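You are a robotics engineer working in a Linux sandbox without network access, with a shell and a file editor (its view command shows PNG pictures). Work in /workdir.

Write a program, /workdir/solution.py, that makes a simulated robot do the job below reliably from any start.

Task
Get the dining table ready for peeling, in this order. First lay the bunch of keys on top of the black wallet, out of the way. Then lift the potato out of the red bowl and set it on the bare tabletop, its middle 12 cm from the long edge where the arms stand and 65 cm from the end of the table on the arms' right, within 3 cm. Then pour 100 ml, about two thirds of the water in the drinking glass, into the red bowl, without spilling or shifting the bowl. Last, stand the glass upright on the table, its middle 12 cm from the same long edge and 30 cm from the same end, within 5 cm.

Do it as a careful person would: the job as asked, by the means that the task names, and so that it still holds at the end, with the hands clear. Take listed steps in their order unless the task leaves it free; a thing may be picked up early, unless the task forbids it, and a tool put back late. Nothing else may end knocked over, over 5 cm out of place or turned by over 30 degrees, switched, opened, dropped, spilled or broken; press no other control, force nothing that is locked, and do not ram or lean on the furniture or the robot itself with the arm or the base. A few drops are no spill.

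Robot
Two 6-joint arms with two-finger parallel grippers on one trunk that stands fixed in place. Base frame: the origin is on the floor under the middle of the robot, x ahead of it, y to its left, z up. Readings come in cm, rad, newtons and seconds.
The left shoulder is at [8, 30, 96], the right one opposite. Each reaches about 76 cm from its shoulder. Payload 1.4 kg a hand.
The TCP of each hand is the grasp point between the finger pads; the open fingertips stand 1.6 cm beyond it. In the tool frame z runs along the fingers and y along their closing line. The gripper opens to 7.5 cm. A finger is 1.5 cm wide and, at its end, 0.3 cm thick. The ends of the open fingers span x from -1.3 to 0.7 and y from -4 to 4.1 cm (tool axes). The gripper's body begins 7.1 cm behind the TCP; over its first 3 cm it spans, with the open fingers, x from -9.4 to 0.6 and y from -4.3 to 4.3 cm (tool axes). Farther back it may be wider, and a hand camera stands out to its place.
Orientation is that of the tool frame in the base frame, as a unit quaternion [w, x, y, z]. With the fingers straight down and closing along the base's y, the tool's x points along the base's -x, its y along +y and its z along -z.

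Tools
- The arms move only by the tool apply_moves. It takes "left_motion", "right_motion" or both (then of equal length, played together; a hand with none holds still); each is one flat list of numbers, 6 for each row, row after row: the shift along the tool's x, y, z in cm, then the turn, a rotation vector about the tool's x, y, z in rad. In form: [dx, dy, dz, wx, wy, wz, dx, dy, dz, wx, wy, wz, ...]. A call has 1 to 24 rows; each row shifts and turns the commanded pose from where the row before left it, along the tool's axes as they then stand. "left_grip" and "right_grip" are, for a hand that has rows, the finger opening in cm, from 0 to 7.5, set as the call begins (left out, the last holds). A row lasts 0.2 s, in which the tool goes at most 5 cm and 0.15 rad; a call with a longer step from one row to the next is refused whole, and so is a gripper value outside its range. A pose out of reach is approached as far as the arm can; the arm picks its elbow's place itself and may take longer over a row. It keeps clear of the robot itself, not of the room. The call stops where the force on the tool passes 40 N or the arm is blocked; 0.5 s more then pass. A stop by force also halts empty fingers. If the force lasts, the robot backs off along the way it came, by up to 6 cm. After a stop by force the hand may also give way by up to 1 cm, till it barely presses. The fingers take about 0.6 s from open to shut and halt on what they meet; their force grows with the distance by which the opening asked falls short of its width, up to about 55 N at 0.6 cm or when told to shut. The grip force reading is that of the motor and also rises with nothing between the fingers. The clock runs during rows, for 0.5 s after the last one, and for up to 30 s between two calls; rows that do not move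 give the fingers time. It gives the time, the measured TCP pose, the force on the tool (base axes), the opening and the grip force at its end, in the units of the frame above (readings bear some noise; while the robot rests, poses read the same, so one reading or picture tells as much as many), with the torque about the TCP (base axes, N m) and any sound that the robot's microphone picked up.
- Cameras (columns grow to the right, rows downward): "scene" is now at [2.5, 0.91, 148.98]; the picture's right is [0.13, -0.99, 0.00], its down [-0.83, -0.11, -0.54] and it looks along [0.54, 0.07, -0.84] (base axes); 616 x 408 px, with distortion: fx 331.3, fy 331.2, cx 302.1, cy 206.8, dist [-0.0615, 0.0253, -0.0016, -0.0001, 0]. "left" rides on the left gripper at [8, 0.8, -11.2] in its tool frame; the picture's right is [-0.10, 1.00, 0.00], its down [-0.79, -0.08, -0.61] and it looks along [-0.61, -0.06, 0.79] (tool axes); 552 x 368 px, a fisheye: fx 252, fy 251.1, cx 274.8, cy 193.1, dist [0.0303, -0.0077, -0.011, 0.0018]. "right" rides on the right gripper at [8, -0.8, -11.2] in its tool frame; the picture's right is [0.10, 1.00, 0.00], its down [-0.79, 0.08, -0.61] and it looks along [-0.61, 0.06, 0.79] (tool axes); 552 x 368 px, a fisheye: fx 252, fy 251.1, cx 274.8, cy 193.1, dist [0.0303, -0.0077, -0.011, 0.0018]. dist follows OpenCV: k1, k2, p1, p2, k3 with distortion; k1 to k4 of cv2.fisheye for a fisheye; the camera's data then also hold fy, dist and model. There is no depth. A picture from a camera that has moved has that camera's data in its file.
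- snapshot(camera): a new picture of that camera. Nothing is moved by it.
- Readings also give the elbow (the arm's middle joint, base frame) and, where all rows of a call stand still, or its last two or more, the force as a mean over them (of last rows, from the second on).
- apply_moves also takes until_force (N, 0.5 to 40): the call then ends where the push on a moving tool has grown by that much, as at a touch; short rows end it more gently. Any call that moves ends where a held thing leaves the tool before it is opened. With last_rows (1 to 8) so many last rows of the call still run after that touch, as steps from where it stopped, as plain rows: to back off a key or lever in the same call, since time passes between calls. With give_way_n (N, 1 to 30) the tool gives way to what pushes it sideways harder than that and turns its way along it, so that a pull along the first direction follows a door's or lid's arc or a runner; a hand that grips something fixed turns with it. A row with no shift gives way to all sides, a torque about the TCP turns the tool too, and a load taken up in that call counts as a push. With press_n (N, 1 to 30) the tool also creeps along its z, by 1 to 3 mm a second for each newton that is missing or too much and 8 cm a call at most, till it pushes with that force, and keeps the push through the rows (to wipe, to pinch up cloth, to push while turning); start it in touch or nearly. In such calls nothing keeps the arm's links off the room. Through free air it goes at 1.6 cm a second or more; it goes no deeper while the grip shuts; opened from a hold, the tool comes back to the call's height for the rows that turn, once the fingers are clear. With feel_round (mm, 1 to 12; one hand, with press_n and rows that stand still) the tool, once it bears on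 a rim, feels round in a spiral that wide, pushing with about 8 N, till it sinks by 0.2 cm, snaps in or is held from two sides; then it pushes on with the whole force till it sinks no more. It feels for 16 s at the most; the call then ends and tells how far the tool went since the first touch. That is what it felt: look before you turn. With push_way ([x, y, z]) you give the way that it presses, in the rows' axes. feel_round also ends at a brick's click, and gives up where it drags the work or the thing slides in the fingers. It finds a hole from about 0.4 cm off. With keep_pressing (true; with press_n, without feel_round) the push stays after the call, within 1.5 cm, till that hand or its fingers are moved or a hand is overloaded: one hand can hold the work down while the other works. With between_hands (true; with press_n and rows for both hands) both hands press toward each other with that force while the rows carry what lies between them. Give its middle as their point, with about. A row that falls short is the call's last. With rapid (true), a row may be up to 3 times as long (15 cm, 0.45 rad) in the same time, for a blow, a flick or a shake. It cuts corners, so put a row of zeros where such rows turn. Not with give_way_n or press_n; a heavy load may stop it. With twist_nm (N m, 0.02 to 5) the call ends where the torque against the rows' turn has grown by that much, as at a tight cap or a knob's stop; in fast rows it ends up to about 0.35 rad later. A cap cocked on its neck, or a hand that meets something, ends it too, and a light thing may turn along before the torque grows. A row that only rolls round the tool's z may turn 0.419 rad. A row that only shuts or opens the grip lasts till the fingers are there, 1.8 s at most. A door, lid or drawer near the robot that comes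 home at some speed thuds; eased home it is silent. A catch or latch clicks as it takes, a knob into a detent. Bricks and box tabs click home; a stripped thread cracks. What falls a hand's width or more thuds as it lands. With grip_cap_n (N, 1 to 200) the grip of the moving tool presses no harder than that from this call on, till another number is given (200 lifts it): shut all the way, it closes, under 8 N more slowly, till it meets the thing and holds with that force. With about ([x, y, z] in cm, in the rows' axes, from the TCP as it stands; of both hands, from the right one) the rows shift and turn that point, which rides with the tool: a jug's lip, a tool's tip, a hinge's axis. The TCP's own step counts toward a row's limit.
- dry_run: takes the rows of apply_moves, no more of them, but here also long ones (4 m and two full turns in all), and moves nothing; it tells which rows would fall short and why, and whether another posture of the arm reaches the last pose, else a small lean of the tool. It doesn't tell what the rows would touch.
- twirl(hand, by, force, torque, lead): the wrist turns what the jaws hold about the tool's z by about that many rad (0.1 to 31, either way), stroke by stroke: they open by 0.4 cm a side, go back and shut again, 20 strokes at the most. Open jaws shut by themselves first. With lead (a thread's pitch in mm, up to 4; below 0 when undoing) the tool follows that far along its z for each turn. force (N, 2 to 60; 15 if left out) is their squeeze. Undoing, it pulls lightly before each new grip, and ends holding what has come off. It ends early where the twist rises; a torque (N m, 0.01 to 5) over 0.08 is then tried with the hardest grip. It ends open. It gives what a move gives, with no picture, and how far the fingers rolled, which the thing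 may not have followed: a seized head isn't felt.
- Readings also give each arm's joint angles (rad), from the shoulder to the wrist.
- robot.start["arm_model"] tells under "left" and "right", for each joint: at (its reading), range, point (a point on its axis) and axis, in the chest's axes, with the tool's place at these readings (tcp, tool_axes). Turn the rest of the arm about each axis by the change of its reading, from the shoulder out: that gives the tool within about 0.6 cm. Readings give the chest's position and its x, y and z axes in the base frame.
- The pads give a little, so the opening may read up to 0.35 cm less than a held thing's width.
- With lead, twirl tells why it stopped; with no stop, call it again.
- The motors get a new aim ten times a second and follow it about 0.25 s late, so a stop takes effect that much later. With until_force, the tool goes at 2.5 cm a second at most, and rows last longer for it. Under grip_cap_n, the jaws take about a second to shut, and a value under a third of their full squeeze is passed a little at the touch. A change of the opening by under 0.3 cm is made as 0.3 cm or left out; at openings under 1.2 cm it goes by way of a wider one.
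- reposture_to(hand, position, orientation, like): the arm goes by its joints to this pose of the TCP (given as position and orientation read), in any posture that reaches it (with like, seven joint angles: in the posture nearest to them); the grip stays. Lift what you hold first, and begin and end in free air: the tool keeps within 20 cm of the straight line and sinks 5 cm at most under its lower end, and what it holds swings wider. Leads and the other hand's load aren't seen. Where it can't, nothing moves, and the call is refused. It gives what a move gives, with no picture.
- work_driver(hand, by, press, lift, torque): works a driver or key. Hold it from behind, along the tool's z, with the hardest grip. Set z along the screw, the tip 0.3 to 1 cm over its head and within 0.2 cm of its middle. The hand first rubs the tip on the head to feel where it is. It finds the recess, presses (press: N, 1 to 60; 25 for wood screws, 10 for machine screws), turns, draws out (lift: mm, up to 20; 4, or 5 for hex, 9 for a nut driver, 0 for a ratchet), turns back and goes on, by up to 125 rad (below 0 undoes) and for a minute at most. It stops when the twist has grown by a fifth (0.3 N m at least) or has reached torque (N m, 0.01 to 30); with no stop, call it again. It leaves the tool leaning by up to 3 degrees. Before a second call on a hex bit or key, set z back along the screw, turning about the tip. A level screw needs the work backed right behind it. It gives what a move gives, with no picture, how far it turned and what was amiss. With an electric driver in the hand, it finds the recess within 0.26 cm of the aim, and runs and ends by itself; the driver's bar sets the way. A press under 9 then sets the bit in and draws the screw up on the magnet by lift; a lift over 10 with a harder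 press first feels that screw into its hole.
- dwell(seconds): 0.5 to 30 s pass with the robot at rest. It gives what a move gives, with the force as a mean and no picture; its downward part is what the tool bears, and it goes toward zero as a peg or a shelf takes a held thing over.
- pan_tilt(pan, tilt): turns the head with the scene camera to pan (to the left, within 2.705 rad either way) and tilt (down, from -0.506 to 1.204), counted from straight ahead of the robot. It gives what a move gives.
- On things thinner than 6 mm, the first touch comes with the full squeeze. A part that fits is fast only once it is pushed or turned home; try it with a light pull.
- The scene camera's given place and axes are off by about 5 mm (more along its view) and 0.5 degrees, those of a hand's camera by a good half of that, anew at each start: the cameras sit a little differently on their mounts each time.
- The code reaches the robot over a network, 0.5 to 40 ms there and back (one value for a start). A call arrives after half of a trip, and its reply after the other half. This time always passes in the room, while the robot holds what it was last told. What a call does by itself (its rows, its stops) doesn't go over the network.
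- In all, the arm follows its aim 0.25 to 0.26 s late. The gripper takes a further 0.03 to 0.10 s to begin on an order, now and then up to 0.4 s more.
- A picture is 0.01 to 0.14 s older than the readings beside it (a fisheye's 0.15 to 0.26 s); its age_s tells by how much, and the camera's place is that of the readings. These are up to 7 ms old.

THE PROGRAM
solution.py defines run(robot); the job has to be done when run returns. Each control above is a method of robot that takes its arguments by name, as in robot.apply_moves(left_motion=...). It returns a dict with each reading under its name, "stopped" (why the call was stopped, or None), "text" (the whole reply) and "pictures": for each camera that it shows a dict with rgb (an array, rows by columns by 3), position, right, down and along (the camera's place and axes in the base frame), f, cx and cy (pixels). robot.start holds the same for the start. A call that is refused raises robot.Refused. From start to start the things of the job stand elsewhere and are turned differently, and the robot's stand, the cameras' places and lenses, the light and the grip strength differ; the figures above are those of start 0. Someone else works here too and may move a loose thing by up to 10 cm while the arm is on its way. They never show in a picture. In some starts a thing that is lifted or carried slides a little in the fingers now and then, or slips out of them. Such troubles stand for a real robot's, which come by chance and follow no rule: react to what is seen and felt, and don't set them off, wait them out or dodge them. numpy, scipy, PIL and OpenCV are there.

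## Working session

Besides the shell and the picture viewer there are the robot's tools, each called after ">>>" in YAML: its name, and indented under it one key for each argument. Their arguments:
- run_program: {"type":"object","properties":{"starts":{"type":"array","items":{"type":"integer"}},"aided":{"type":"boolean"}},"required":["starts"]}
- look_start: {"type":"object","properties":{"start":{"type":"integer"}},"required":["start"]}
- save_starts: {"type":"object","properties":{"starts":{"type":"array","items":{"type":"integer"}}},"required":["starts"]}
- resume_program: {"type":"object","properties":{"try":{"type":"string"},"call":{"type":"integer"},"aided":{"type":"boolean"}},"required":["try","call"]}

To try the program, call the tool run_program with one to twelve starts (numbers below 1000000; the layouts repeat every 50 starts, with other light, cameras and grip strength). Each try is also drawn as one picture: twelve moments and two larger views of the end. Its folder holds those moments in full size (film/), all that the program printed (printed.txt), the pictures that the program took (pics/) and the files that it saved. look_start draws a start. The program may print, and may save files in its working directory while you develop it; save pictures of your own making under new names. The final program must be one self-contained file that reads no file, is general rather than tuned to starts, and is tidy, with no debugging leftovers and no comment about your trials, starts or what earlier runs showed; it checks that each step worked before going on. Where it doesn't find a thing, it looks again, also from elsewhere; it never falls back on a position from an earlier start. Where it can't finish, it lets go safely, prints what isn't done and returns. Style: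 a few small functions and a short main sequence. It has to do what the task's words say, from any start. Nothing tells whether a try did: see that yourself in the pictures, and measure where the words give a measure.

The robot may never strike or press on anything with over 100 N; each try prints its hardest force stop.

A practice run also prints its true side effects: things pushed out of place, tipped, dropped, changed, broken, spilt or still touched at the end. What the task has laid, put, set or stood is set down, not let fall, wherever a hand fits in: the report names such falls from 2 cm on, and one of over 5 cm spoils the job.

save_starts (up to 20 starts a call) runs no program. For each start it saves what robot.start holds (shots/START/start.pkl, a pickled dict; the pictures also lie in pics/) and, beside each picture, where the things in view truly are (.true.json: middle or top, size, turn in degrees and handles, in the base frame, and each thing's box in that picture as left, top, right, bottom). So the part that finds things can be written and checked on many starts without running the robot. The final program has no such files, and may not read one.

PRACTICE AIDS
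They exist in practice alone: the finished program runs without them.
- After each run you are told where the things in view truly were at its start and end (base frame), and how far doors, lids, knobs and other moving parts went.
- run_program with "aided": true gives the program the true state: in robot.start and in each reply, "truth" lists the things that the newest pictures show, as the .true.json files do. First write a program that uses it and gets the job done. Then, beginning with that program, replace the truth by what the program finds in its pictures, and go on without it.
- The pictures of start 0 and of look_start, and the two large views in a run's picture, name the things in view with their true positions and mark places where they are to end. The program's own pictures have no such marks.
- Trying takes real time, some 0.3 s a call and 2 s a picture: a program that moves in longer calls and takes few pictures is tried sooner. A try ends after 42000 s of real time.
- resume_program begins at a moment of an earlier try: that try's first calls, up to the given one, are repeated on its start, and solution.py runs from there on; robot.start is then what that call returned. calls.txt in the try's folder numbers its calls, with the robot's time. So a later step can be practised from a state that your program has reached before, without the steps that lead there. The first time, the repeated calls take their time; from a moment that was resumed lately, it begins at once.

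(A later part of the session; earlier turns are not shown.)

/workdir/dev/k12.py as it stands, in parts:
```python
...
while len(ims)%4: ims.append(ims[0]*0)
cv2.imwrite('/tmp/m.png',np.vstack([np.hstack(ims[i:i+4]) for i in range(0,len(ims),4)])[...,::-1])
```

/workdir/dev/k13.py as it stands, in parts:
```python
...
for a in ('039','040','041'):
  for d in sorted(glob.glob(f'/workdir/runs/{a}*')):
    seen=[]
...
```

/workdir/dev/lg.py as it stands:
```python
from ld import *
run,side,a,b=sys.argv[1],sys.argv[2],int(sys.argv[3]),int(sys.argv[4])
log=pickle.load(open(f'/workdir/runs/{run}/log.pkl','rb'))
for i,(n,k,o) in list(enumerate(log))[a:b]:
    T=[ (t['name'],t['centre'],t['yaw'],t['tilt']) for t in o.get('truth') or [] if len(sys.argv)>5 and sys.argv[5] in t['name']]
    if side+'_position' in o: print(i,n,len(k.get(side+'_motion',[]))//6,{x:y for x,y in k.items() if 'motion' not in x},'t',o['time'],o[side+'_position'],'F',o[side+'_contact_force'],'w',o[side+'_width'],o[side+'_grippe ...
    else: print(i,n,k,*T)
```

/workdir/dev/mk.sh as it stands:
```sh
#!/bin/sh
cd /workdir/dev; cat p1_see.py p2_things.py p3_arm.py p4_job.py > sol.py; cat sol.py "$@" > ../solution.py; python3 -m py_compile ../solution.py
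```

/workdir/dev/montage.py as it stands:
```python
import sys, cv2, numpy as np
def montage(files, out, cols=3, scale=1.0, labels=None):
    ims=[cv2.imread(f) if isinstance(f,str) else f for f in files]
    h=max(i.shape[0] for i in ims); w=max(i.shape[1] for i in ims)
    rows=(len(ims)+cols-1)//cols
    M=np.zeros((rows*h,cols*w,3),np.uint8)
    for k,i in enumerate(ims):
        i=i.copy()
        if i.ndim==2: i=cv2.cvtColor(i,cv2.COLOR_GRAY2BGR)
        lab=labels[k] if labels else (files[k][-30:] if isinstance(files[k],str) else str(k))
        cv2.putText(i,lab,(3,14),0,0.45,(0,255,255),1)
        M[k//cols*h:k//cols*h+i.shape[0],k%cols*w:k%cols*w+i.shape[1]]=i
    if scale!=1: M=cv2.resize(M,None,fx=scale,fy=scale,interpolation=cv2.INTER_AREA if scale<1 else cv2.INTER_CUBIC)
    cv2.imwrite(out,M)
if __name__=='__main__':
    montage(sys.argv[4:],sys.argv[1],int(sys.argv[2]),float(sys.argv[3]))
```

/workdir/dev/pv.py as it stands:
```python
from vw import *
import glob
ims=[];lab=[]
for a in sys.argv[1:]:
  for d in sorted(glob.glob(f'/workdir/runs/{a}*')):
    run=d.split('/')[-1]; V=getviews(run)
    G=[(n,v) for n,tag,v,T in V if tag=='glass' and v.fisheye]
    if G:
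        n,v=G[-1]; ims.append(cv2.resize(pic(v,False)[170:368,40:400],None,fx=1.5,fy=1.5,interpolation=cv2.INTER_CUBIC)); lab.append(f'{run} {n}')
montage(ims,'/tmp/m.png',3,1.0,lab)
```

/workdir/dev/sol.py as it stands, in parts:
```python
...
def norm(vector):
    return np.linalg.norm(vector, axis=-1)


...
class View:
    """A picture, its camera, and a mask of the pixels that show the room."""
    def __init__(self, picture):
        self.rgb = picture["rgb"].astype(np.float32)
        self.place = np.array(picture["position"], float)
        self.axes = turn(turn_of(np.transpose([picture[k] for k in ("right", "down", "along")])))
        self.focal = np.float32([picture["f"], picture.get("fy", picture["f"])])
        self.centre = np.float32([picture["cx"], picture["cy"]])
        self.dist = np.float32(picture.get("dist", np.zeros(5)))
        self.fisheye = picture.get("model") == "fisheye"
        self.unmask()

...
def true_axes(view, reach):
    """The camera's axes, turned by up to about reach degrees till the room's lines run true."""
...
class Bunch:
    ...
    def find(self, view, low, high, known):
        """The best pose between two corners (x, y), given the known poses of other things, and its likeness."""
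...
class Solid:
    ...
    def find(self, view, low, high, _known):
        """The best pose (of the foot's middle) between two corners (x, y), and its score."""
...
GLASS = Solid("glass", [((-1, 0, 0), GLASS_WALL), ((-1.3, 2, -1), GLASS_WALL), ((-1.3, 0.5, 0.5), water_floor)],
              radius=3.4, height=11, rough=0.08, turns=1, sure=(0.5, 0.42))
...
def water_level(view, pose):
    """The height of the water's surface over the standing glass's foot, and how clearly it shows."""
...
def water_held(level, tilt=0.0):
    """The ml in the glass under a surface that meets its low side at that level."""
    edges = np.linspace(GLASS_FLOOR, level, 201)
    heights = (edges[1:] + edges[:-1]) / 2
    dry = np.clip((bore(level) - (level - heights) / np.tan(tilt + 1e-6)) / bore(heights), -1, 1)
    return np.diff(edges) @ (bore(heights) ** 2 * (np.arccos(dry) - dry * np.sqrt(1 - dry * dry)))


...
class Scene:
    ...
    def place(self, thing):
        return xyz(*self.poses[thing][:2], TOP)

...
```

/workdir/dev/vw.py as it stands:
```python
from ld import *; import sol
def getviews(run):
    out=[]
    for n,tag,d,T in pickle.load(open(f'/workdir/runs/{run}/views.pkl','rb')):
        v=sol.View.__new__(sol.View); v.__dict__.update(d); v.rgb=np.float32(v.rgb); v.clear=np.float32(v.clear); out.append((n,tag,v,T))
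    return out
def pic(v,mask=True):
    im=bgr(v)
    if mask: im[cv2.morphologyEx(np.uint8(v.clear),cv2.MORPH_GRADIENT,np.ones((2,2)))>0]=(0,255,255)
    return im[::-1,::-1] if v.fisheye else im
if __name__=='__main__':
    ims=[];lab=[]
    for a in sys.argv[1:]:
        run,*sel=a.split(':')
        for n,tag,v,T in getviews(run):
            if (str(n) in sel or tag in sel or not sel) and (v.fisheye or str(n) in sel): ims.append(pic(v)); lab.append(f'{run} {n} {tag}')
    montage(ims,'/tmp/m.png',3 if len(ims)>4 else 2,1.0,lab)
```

View /workdir/runs/055_start21/film.png

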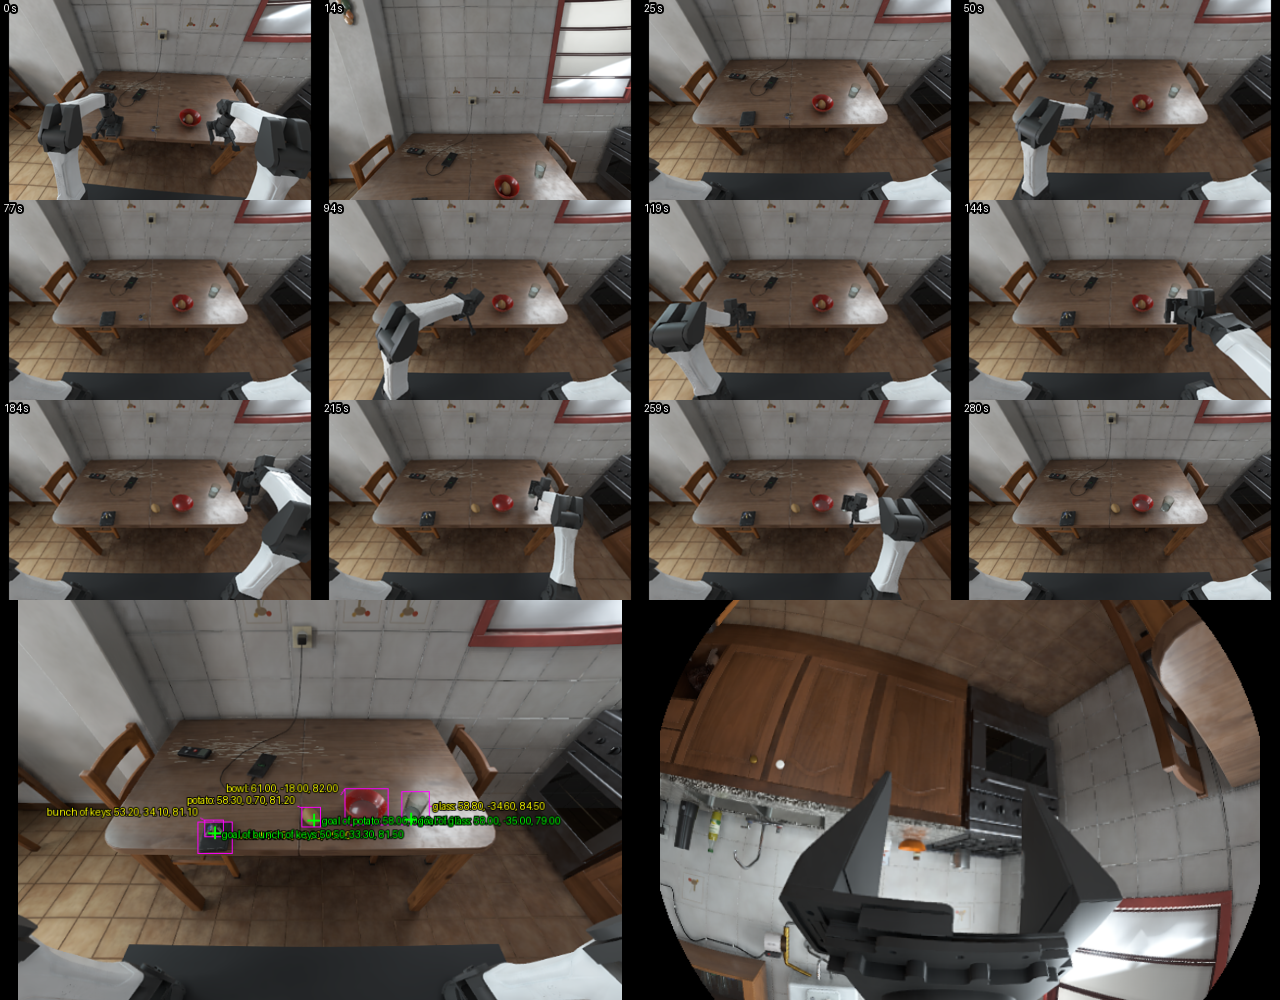

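```bash
cd /workdir/dev; cat > chk.py <<'E'
"""Water and after-pour views of clean runs, from their saved pictures."""
import sys,glob,json,cv2,numpy as np
from multiprocessing import Pool
from sol import *
from montage import montage
def load(f):
    p=json.load(open(f[:-4]+'.json')); p['rgb']=cv2.imread(f)[...,::-1]; return View(p)
def gauge(f):
    v=load(f); c=copy.deepcopy(v); c.clear[:190]=0
    v.axes=true_axes(v,13)
    fw=v.axes[:2,2]/norm(v.axes[:2,2]); near=v.place[:2]+fw*25
    v.clear[:150]=0
    pose,q=GLASS.find(v,near-9,near+9,{})
    h,cl=water_level(v,pose); return water_held(h),cl,q
def one(d):
    fs=sorted(glob.glob(d+'/pics/*_right.png'))
    G=[f for f in fs if (lambda p:-.28<p['along'][2]<-.04 and 93<p['position'][2]<101)(json.load(open(f[:-4]+'.json')))]
    out=[(f[-13:-10],*gauge(f)) for f in G]
    return d.split('/')[-1],[o for o in out if o[3]>.42 and o[2]>.3],fs[-1]
if __name__=='__main__':
    ds=[d for a in sys.argv[1:] for d in sorted(glob.glob(f'/workdir/runs/{a}*'))]
    ims=[];lab=[]
    for run,out,f in Pool(4).map(one,ds):
        print(run,' | '.join('%s %.0f ml (%.2f)'%o[:3] for o in out),'-> poured %.0f'%(out[0][1]-out[-1][1]) if out else '')
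        ims.append(cv2.resize(cv2.imread(f)[::-1,::-1][170:368,40:400],None,fx=1.5,fy=1.5,interpolation=cv2.INTER_CUBIC)); lab.append(run)
    montage(ims,'/tmp/m.png',3,1.0,lab)
E
python3 chk.py 055
```

```text
055_start20  
055_start21  
055_start22  
055_start23  
055_start24  
055_start25  
055_start26  
055_start27  
055_start28  
055_start29  
```

```bash
cd /workdir/dev; python3 - <<'E'
import glob,json
for f in sorted(glob.glob('/workdir/runs/055_start20/pics/*_right.json')):
    p=json.load(open(f)); print(f[-14:],p['position'],p['along'])
from chk import *
for f in ('128','130','133','159'):
    try: print(f,gauge(f'/workdir/runs/055_start20/pics/{f}_right.png'))
    except Exception as e: print(e)
E
```

```text
000_right.json [31.51, -30.66, 99.7] [0.5985, 0.0716, -0.798]
066_right.json [21.96, -26.99, 104.1] [0.9974, 0.0659, -0.031]
069_right.json [26.43, -26.05, 105.83] [0.8574, 0.4208, -0.2962]
074_right.json [40.84, -18.35, 94.81] [0.9862, -0.0062, -0.1656]
106_right.json [39.29, -38.58, 97.32] [0.9424, 0.2734, -0.1927]
109_right.json [42.3, -39.6, 84.62] [0.9242, 0.3604, 0.1259]
120_right.json [49.95, -35.5, 83.42] [0.9565, 0.2703, 0.1104]
130_right.json [44.2, -34.44, 83.12] [0.9901, 0.0727, 0.1196]
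133_right.json [43.65, -34.38, 88.45] [0.9899, 0.0724, 0.1217]
145_right.json [45.39, -33.86, 89.38] [0.989, -0.071, 0.1296]
159_right.json [33.1, -32.61, 97.16] [0.9809, -0.0752, -0.1793]
[Errno 2] No such file or directory: '/workdir/runs/055_start20/pics/128_right.json'
130 (np.float64(111.4519430462095), np.float32(0.074734986), 0.1488827872646345)
133 (np.float64(217.592561378004), np.float32(0.034914374), 0.06652915672963716)
159 (np.float64(218.44073347630012), np.float32(0.054619282), 0.11206040435865974)
```

View /tmp/m.png

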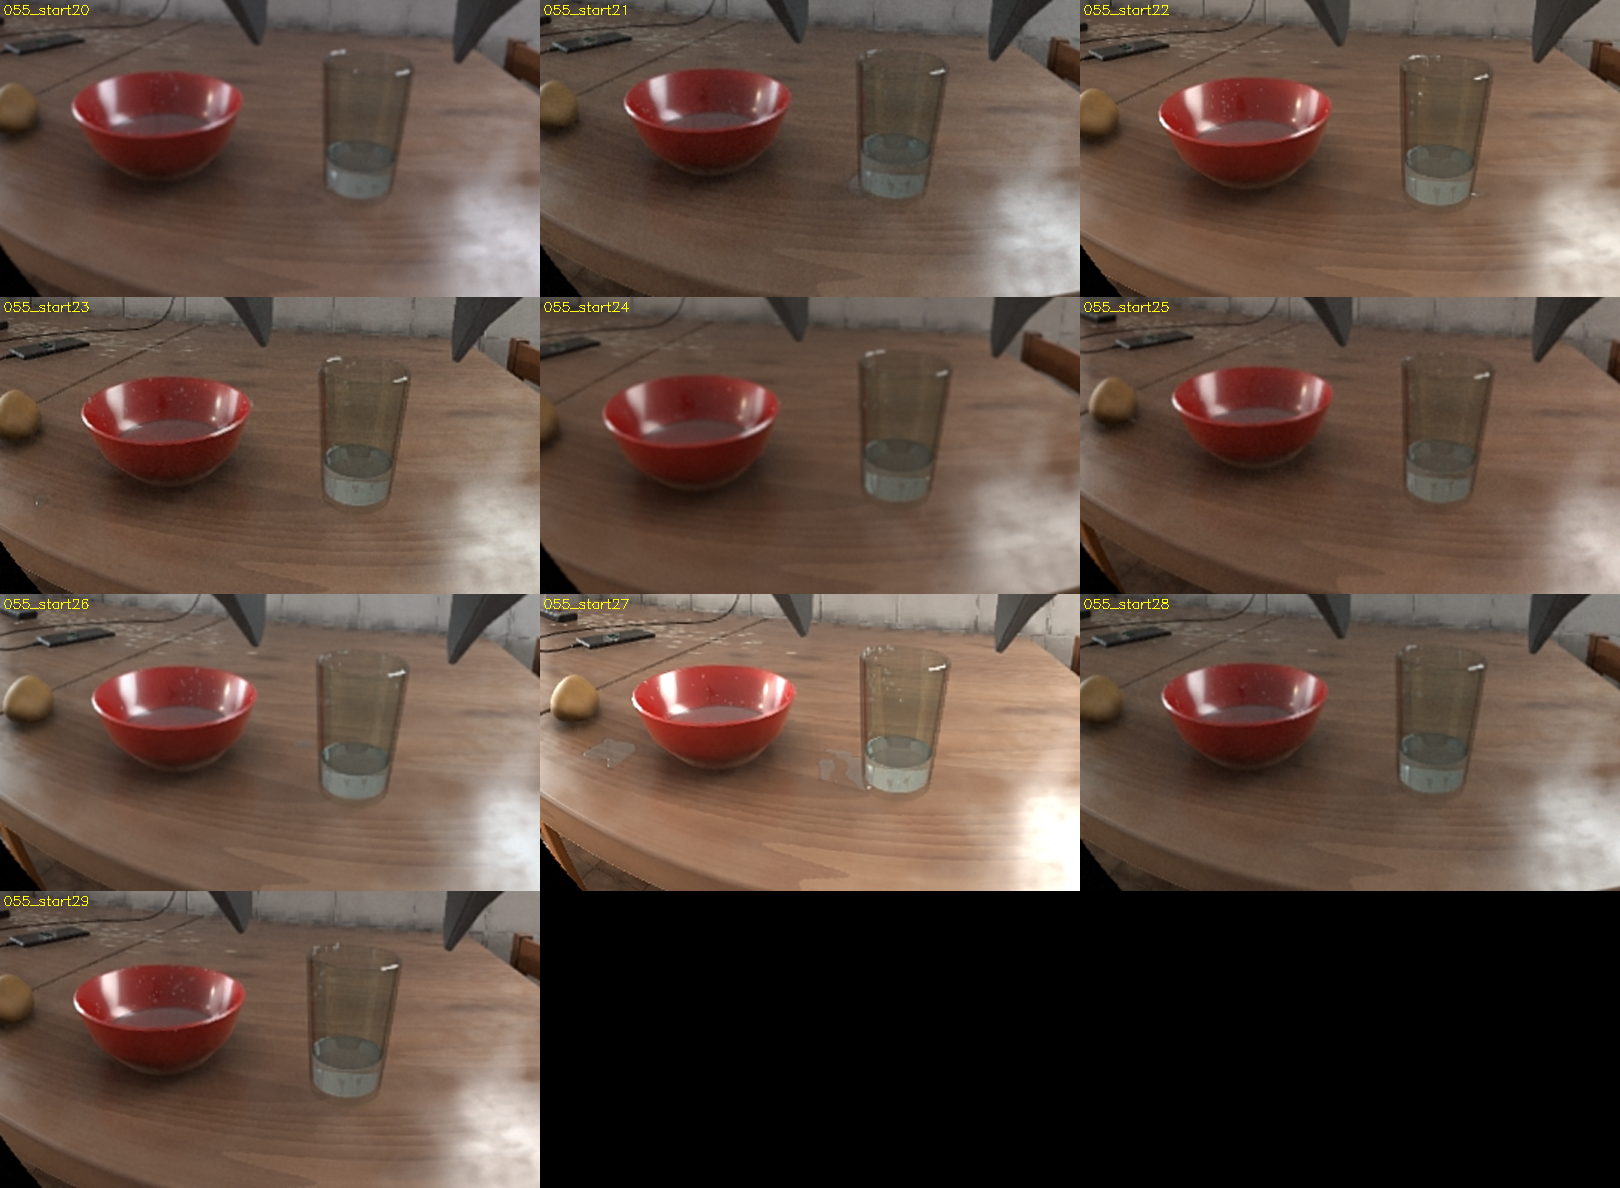

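```bash
cd /workdir/dev; sed -i 's/v=load(f); c=copy.deepcopy(v); c.clear\[:190\]=0/v=load(f); v.clear[255:]=0/; s/    v.clear\[:150\]=0/    pass/' chk.py; python3 chk.py 055; python3 - <<'E'
import glob,cv2
from montage import montage
fs=sorted(glob.glob('/workdir/runs/055_start27/pics/*_right.png'))[-4:]
ims=[cv2.resize(cv2.imread(f)[::-1,::-1][60:368,20:480],None,fx=1.7,fy=1.7,interpolation=cv2.INTER_CUBIC) for f in fs]
montage(ims,'/tmp/m2.png',2,1.0,[f[-14:] for f in fs])
E
sed -n 104,125p ../runs/055_start27/calls.txt
```

```text
055_start20 106 148 ml (0.74) | 159 56 ml (0.58) -> poured 93
055_start21 133 152 ml (0.74) | 185 64 ml (0.70) -> poured 88
055_start22 105 151 ml (0.73) | 157 56 ml (0.63) -> poured 94
055_start23 107 149 ml (0.71) | 163 59 ml (0.58) -> poured 90
055_start24 106 150 ml (0.75) | 160 60 ml (0.67) -> poured 90
055_start25 108 149 ml (0.75) | 163 59 ml (0.69) -> poured 91
055_start26 109 150 ml (0.76) | 161 48 ml (0.45) -> poured 102
055_start27 106 148 ml (0.75) | 157 54 ml (0.60) -> poured 94
055_start28 111 152 ml (0.75) | 161 57 ml (0.66) -> poured 95
055_start29 109 149 ml (0.78) | 162 54 ml (0.64) -> poured 95
104 177.6 s apply_moves
105 178.6 s pan_tilt
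106 179.7 s dwell
107 179.7 s snapshot
108 180.8 s dwell
109 180.8 s snapshot
110 182.6 s apply_moves
111 183.6 s dwell
112 183.7 s snapshot
113 186.6 s apply_moves
114 189.7 s apply_moves
115 190.7 s apply_moves
116 196.0 s apply_moves
117 199.8 s apply_moves
118 200.7 s apply_moves
119 203.8 s apply_moves
120 204.8 s dwell
121 204.8 s snapshot
122 206.8 s apply_moves
123 207.7 s apply_moves
124 208.7 s apply_moves
125 209.8 s apply_moves
```

View /tmp/m2.png

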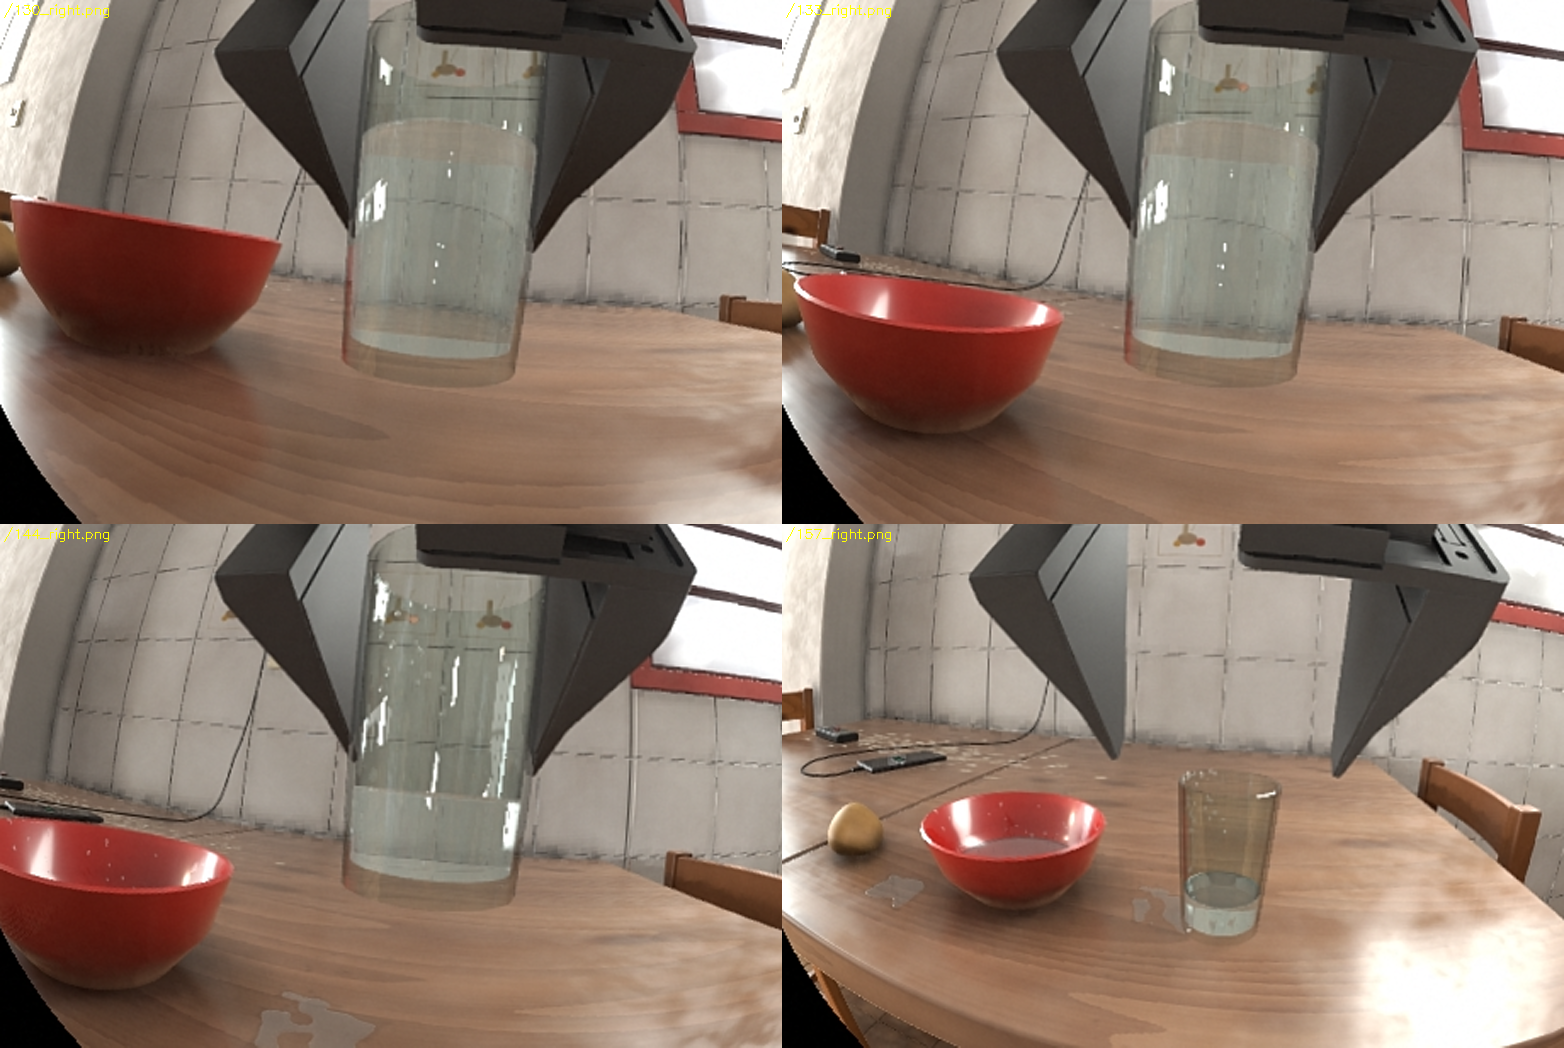

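```bash
cd /workdir/dev; cat replay.py; cat x8.py; cat ld.py
```

```text
# dev only: after resume_program, replay the logged replies up to the resumed call so the program has its full state
import glob as _g
def _attach(real):
    st=real.start
    for run in RESUMED:
        log=pickle.load(open(f'/workdir/runs/{run}/log.pkl','rb'))
        for i,(n,k,o) in enumerate(log):
            if i and o.get('time')==st.get('time') and o.get('right_joint angles')==st.get('right_joint angles') and o.get('left_joint angles')==st.get('left_joint angles') and 'right_joint angles' in o:
                return log[:i+1]
    raise SystemExit('no log matches')
class Replay:
    def __init__(s,real):
        s.real=real; s.log=_attach(real); s.start=s.log[0][2]; s.Refused=real.Refused; s.i=1
    def __getattr__(s,n):
        def f(**k):
            if s.i<len(s.log):
                m,_,o=s.log[s.i]; s.i+=1
                assert m==n,(s.i,m,n)
                if s.i==len(s.log): sys.stdout=sys.kept_out
                return o
            return getattr(s.real,n)(**k)
        return f
import sys,io
_run2=run
def run(robot):
    r=Replay(robot); sys.kept_out=sys.stdout; sys.stdout=io.StringIO()
    try: _run2(r)
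    finally: sys.stdout=sys.kept_out

RESUMED=['047_start207','047_start258','047_start107','047_start216','047_start254','047_start217']
WAYS=[1.1]
def pouring_path(scene, arm):
    bowl = scene.place(BOWL)
    for way in (.5,.65,.8,.95,1.1): print('way',way,[round(float(arm.bend(*pouring_pose(arm.load,bowl,arm.bearing(bowl),way,t))),2) for t in (0,.5,1,1.2,1.4)])
    for way, aside in grid(WAYS, [0, 0.15, -0.15]):
        path = functools.partial(pouring_pose, arm.load, bowl, arm.bearing(bowl) + aside, way)
        if min(arm.bend(*path(tilt)) for tilt in (1.4, 1, 0.5, 0)) > 0.85:
            print('chosen',way,aside); return path
    raise Failed("the bowl is out of reach")
_ps=pour_and_stand
def pour_and_stand(scene):
    _ps(scene); raise Done()
class Done(Exception): pass
STEPS=STEPS[:2]+tuple(s._replace(do=pour_and_stand) for s in STEPS[2:])
_run3=run
def run(robot):
    try: _run3(robot)
    except Done: pass
import pickle,numpy as np,cv2,time,sys,glob,os
from montage import montage
np.set_printoptions(precision=2,suppress=True,linewidth=190)
def load(run):
    "list of dicts: cam, pic, state (last readings), truth"
    log=pickle.load(open(f'/workdir/runs/{run}/log.pkl','rb')); out=[]; T={}
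    for i,(n,k,o) in enumerate(log):
        if 'left_position' in o: st=o
        T=dict(T); T.update({t['name']:t for t in o.get('truth') or []})
        for c,p in o.get('pictures',{}).items(): out.append(dict(call=i,cam=c,pic=p,state=st,truth=T))
    return out
def dots(im,uv,col=(0,255,0),S=1,r=10):
    for u in np.reshape(uv,(-1,2)):
        if np.all(np.abs(u)<5000): cv2.circle(im,tuple(np.round(((u+.5)*S-.5)*16).astype(int)),r,col,-1,cv2.LINE_AA,4)
def bgr(v): return v.rgb[...,::-1].astype(np.uint8).copy()
R4=[f'004_start{s}' for s in (1,2,3,4,5,6,7,8,9,10,12,13)]
```

```bash
cd /workdir/dev; ./mk.sh dbg.py
```

```text
(no output)
```

>>> run_program:
  starts: [27,77,127]
  aided: true

```text
start 27: the program ran to its end; ended at 231 s after 139 calls; force stops 0; side effects: none; picture: runs/056_start27/film.png
truly, at the start (base frame, cm): bunch of keys middle [52.0, 10.6, 79.3], turned -60.0 degrees; wallet middle [51.4, 41.9, 79.9], turned -4.0 degrees; potato middle [61.0, -13.0, 81.7], turned 180.0 degrees; dining table top [87.0, 10.0, 79.0], turned -180.0 degrees; glass middle [50.7, -28.3, 84.5], turned -113.0 degrees; bowl middle [61.0, -13.0, 82.0], turned -180.0 degrees; charging plug middle [79.8, 30.4, 79.4], turned -108.0 degrees
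truly, at the end (base frame, cm): bunch of keys middle [51.9, 41.7, 81.1], turned -53.0 degrees; wallet middle [51.5, 42.0, 79.9], turned -4.0 degrees; potato middle [58.6, 4.9, 81.2], turned -143.0 degrees; dining table top [87.0, 10.0, 79.0], turned -180.0 degrees; glass middle [59.6, -30.0, 84.5], turned -115.0 degrees; bowl middle [61.0, -13.0, 82.0], turned -180.0 degrees
16 table [ 0.47  0.17 -0.63] 0.34
19   head potato q 0.82 [ 1.34  0.04  0.02 -0.67] at [ 62.34 -12.96]
29   hand keys q 0.87 [-0.21 -0.28  0.49  0.6 ] at [51.79 10.32]
35 took keys left tcp-truth [-1.54  0.37  1.23] then [ 0.21 -0.09 -0.02] w 4.37 pitch 41 delta 291
40   hand wallet q 0.73 [-0.07 -0.06 -0.01 -0.08] at [51.33 41.84]
47 set down at [50.16 42.29 82.31]
52   head bowl q 0.88 [ 1.2  -0.25 -0.03  7.01] at [ 62.2  -13.25]
52   head potato q 0.82 [ 1.48  0.11  0.02 -4.16] at [ 62.48 -12.89]
62   hand bowl q 0.86 [ 0.27 -0.18 -0.19  5.95] at [ 61.27 -13.18]
66 took potato right tcp-truth [ 0.43 -0.02  0.47] then [ 0.12 -0.09 -0.1 ] w 5.56 pitch 44 delta 184
77 set down at [58.7   5.31 81.57]
87   hand glass q 0.64 [  0.13  -0.2    0.02 -74.35] at [ 50.83 -28.5 ]
87   level 7.20 q 0.75 ml 147.5
90   hand glass q 0.62 [ -0.17  -0.17  -0.03 -69.74] at [ 50.53 -28.47]
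95 took glass right tcp-truth [-0.23 -0.22 -0.27] then [0.1  0.03 0.1 ] w 5.83 pitch 27 delta 245
100   held slide [ 0.34 -0.02 -0.04] tilt 0.3 1 err [ 0.24  0.06 -0.02]
103   head bowl q 0.88 [ 0.79 -0.21  0.01 -0.36] at [ 61.79 -13.21]
109   held slide [ 0.3  -0.02 -0.08] tilt 0.4 1 err [ 0.14 -0.   -0.1 ]
109   head bowl q 0.88 [ 0.68 -0.29  0.04  3.37] at [ 61.68 -13.29]
109 path [0.59 0.85] elbow 1.21 foot [4.78 0.   2.37]
112   held slide [ 0.29 -0.09 -0.05] tilt 0.7 1 err [ 0.23  0.01 -0.07]
122   held slide [ 0.31  0.01 -0.14] tilt 0.2 1 err [ 0.26  0.27 -0.07]
131 set down at [ 58.51 -29.86  84.33]
134   hand glass q 0.69 [ -0.1   -0.1   -0.03 -59.85] at [ 59.5 -30.1]
134   level 3.33 q 0.65 ml 53.3
139   head bowl q 0.82 [ 0.31  0.01  0.09 -0.11] at [ 61.31 -12.99]
The table is ready.
calls 139 cpu 36

start 77: the program ran to its end; ended at 224 s after 137 calls; force stops 0; side effects: none; picture: runs/056_start77/film.png
truly, at the start (base frame, cm): bunch of keys middle [52.0, 10.6, 79.3], turned -60.0 degrees; wallet middle [51.4, 41.9, 79.9], turned -4.0 degrees; potato middle [61.0, -13.0, 81.7], turned 180.0 degrees; dining table top [87.0, 10.0, 79.0], turned -180.0 degrees; glass middle [50.7, -28.3, 84.5], turned -113.0 degrees; bowl middle [61.0, -13.0, 82.0], turned -180.0 degrees; charging plug middle [79.8, 30.4, 79.4], turned -108.0 degrees
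truly, at the end (base frame, cm): bunch of keys middle [52.1, 42.0, 81.1], turned -54.0 degrees; wallet middle [51.5, 42.0, 79.9], turned -4.0 degrees; potato middle [58.5, 4.8, 81.2], turned -143.0 degrees; dining table top [87.0, 10.0, 79.0], turned -180.0 degrees; glass middle [59.1, -30.2, 84.5], turned -114.0 degrees; bowl middle [61.0, -13.0, 82.0], turned 180.0 degrees
16 table [ 0.13 -0.11  0.12] 0.42
29   hand keys q 0.87 [-0.08 -0.29  0.49  0.87] at [51.92 10.31]
35 took keys left tcp-truth [-1.57  0.39  1.25] then [ 0.19 -0.02  0.03] w 4.36 pitch 41 delta 291
40   hand wallet q 0.74 [0.04 0.14 0.05 0.67] at [51.44 42.04]
47 set down at [50.08 42.57 82.38]
62   hand bowl q 0.86 [ 0.13  0.15 -0.09  0.88] at [ 61.13 -12.85]
66 took potato right tcp-truth [0.29 0.16 0.51] then [0. 0. 0.] w 5.57 pitch 44 delta 184
76 set down at [58.27  4.97 81.71]
86   hand glass q 0.62 [  0.05  -0.12   0.05 -65.03] at [ 50.75 -28.42]
86   level 7.21 q 0.76 ml 147.8
89   hand glass q 0.60 [ -0.18   0.05  -0.04 -65.21] at [ 50.52 -28.25]
94 took glass right tcp-truth [-0.23  0.23 -0.17] then [ 0.   -0.13  0.  ] w 5.85 pitch 27 delta 245
99   held slide [ 0.09  0.05 -0.16] tilt 0.2 1 err [0.05 0.16 0.1 ]
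102   head bowl q 0.92 [ 0.14 -0.23  0.12 -2.18] at [ 61.14 -13.23]
108   held slide [ 0.09  0.03 -0.09] tilt 0.5 1 err [ 0.09 -0.03  0.02]
108   head bowl q 0.92 [ 0.15 -0.23  0.11  6.01] at [ 61.15 -13.23]
108 path [0.6  0.85] elbow 1.26 foot [ 4.72 -0.    2.47]
111   held slide [ 0.08  0.1  -0.16] tilt 0.9 1 err [0.09 0.02 0.11]
121   held slide [ 0.13  0.06 -0.13] tilt 0.4 0 err [ 0.04  0.24 -0.04]
129 set down at [ 58.09 -30.06  84.33]
132   hand glass q 0.68 [ -0.07  -0.13  -0.05 -59.96] at [ 59.03 -30.33]
132   level 3.26 q 0.53 ml 51.7
137   head bowl q 0.88 [-0.13 -0.2   0.1   7.83] at [ 60.87 -13.2 ]
The table is ready.
calls 137 cpu 35

start 127: the program ran to its end; ended at 386 s after 226 calls; force stops 0; side effects: none; picture: runs/056_start127/film.png
truly, at the start (base frame, cm): bunch of keys middle [52.0, 10.6, 79.3], turned -60.0 degrees; wallet middle [51.4, 41.9, 79.9], turned -4.0 degrees; potato middle [61.0, -13.0, 81.7], turned 180.0 degrees; dining table top [87.0, 10.0, 79.0], turned -180.0 degrees; glass middle [50.7, -28.3, 84.5], turned -113.0 degrees; bowl middle [61.0, -13.0, 82.0], turned -180.0 degrees; charging plug middle [79.8, 30.4, 79.4], turned -108.0 degrees
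truly, at the end (base frame, cm): bunch of keys middle [52.2, 41.8, 81.1], turned -53.0 degrees; wallet middle [51.7, 42.1, 79.9], turned -4.0 degrees; potato middle [58.6, 5.2, 81.2], turned -142.0 degrees; dining table top [87.0, 10.0, 79.0], turned -180.0 degrees; glass middle [59.4, -29.9, 84.5], turned -109.0 degrees; bowl middle [61.0, -13.0, 82.0], turned 180.0 degrees
ing left the tool; the commanded pose is now the measured one ]
Trouble: the hand does not hold the keys
72   head potato q 0.89 [ 1.32  0.36  0.01 -3.45] at [ 62.32 -12.64]
77   hand keys q 0.87 [-0.31 -0.35  0.49  1.54] at [51.29  9.05]
83 took keys left tcp-truth [-1.75  0.25  1.3 ] then [ 0.28 -0.04 -0.03] w 4.37 pitch 42 delta 292
88   hand wallet q 0.73 [-0.11 -0.1   0.03  0.58] at [51.29 41.8 ]
95 set down at [50.09 42.29 82.37]
100   head bowl q 0.92 [ 0.88  0.11 -0.   -2.62] at [ 61.88 -12.89]
100   head potato q 0.89 [ 1.31  0.36  0.01 -3.94] at [ 62.31 -12.64]
110   hand bowl q 0.84 [ 0.19  0.18 -0.2  -3.4 ] at [ 61.19 -12.82]
114 took potato right tcp-truth [0.4  0.17 0.49] then [-0.06  0.07 -0.23] w 5.56 pitch 43 delta 184
124 set down at [58.61  5.5  81.47]
130   head bowl q 0.92 [ 0.52  0.17  0.03 -5.83] at [ 61.52 -12.83]
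134   hand glass q 0.57 [  0.12   0.09   0.01 -68.56] at [ 50.82 -28.21]
134   level 7.22 q 0.72 ml 147.9
137   hand glass q 0.57 [ -0.05  -0.15  -0.05 -62.5 ] at [ 50.65 -28.45]
142 took glass right tcp-truth [-0.05 -0.28 -0.24] then [ 0.04  0.14 -0.08] w 5.83 pitch 27 delta 245
147   held slide [-0.06  0.05 -0.08] tilt 0.3 1 err [-0.02  0.04  0.11]
150   head bowl q 0.93 [ 0.53  0.16  0.03 -3.56] at [ 61.53 -12.84]
156   held slide [-0.59  0.09 -3.05] tilt 1.3 2 err [ 0.15 -0.05 -0.04]
163 set down at [ 59.39 -28.17  87.22]
Trouble: the glass has slid in the fingers
171   head bowl q 0.92 [0.52 0.17 0.03 0.03] at [ 61.52 -12.83]
175   hand glass q 0.62 [ -0.14   0.13  -0.06 -78.45] at [ 59.46 -28.17]
175   level 7.19 q 0.73 ml 147.3
178   hand glass q 0.61 [ -0.12  -0.1   -0.21 -75.29] at [ 59.48 -28.4 ]
183 took glass right tcp-truth [ 0.03 -0.13 -0.16] then [-0.02  0.12 -0.05] w 5.83 pitch 27 delta 251
188   held slide [-0.04 -0.09  0.  ] tilt 0.9 1 err [-0.11  0.04  0.12]
191   head bowl q 0.93 [ 0.53  0.16  0.03 -0.98] at [ 61.53 -12.84]
197   held slide [-0.04 -0.06  0.05] tilt 0.4 0 err [-0.07  0.04  0.1 ]
197   head bowl q 0.92 [ 0.49  0.16  0.03 -0.32] at [ 61.49 -12.84]
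197 path [0.6  0.85] elbow 1.22 foot [ 4.79 -0.    2.25]
200   held slide [-0.1  -0.1  -0.04] tilt 0.3 0 err [-0.04  0.08  0.08]
210   held slide [-0.05 -0.03  0.04] tilt 0.3 1 err [-0.09  0.3   0.07]
218 set down at [ 58.62 -29.6   84.29]
221   hand glass q 0.63 [ -0.09   0.04  -0.14 -70.03] at [ 59.31 -29.86]
221   level 3.19 q 0.49 ml 50.2
226   head bowl q 0.87 [ 0.17  0.38  0.1  -6.42] at [ 61.17 -12.62]
The table is ready.
calls 226 cpu 61
```

```bash
cd /workdir/dev; cp clean_055.py ../solution.py; python3 pv.py 056; python3 t9.py 056; n=$(grep " path " ../runs/056_start27/printed.txt | cut -d' ' -f1); python3 lg.py 056_start27 right $n $((n+13)) glass
```

```text
056_start127 | 0.6  0.85  | 1.22 |  ml 117.6 t0 | eye 3.0 fl 0.82 near 2.86 (-0.35) ml  43.5 t1 | gauge | 147.9 | (0.49, 50.2)
056_start27 | 0.59 0.85  | 1.21 |  ml 121.1 t1 | eye 3.2 fl 0.88 near 3.22 (-0.47) ml  50.2 t1 | gauge | 147.5 | (0.65, 53.3)
056_start77 | 0.6  0.85  | 1.26 |  ml 121.1 t1 | eye 3.2 fl 0.84 near 2.98 (-0.48) ml  45.8 t0 | gauge | 147.8 | (0.53, 51.7)
109 snapshot {'camera': 'right'} ('glass', [59.1, -28.7, 86.8], -107.0, 1)
110 apply_moves 5 {} t 184.9 [58.37, -28.88, 91.35] F [3.6, 0.5, -7.9] w 5.83 29.7  ('glass', [58.6, -28.7, 90.8], -107.0, 1)
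111 dwell 0 {'seconds': 0.5} t 185.9 [58.37, -28.89, 91.39] F [0.9, 1.2, -6.7] w 5.83 30.6  ('glass', [58.6, -28.7, 90.9], -107.0, 1)
112 snapshot {'camera': 'right'} ('glass', [58.6, -28.7, 90.9], -107.0, 1)
113 apply_moves 10 {} t 188.8 [60.39, -23.93, 92.32] F [-5.9, 0.8, -3.2] w 5.83 30.8  ('glass', [60.6, -23.7, 91.9], -82.0, 1)
114 apply_moves 13 {} t 191.9 [60.22, -23.26, 93.3] F [-5.0, -2.3, -6.2] w 5.83 30.9  ('glass', [60.3, -23.2, 92.7], -77.0, 36)
115 apply_moves 2 {} t 192.9 [60.51, -23.49, 93.08] F [-4.0, -1.5, -3.3] w 5.83 30.6  ('glass', [60.6, -23.2, 92.5], -77.0, 37)
116 apply_moves 24 {} t 198.2 [61.34, -22.29, 93.26] F [5.7, 2.9, -2.6] w 5.83 30.1  ('glass', [61.5, -22.0, 92.6], -72.0, 53)
117 apply_moves 16 {} t 202.0 [60.28, -24.04, 91.91] F [2.0, -0.4, -0.2] w 5.83 29.9  ('glass', [60.5, -23.8, 91.6], -82.0, 1)
118 apply_moves 2 {} t 203.0 [59.93, -24.08, 91.73] F [-0.3, 1.0, -5.3] w 5.83 30.2  ('glass', [60.1, -23.8, 91.3], -82.0, 2)
119 apply_moves 2 {} t 203.9 [60.35, -24.06, 93.11] F [-0.4, 0.2, -5.2] w 5.83 30.1  ('glass', [60.5, -23.8, 92.6], -82.0, 1)
120 apply_moves 12 {} t 206.9 [58.31, -29.83, 92.71] F [4.6, -1.0, -3.2] w 5.83 30.3  ('glass', [58.6, -29.9, 92.2], -114.0, 1)
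121 dwell 0 {'seconds': 0.5} t 207.9 [58.31, -29.83, 92.71] F [3.7, 0.1, -4.7] w 5.83 30.2  ('glass', [58.6, -29.9, 92.2], -114.0, 1)
```

View /tmp/m.png

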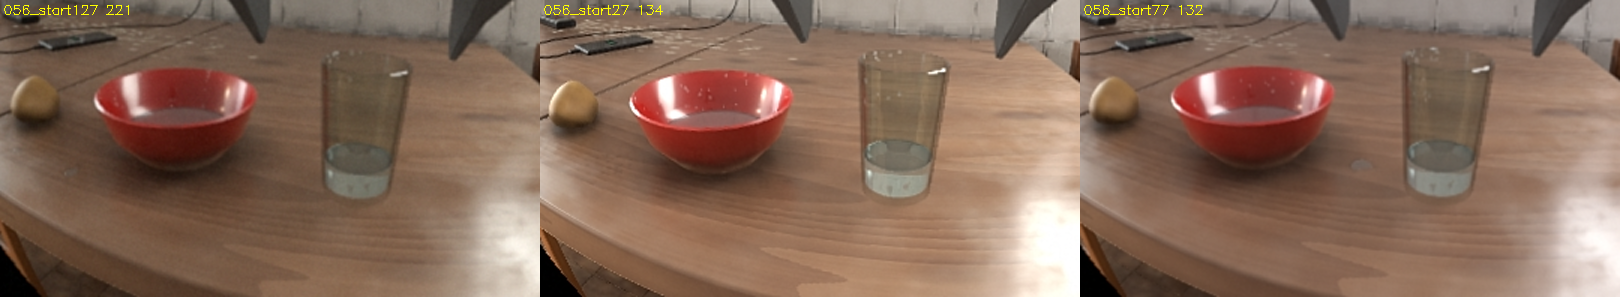

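```bash
cd /workdir; cmp solution.py dev/clean_055.py && cmp solution.py runs/055_start20/solution.py && echo "clean build in place"; ls runs | tail -4
```

```text
clean build in place
055_start29
056_start127
056_start27
056_start77
```

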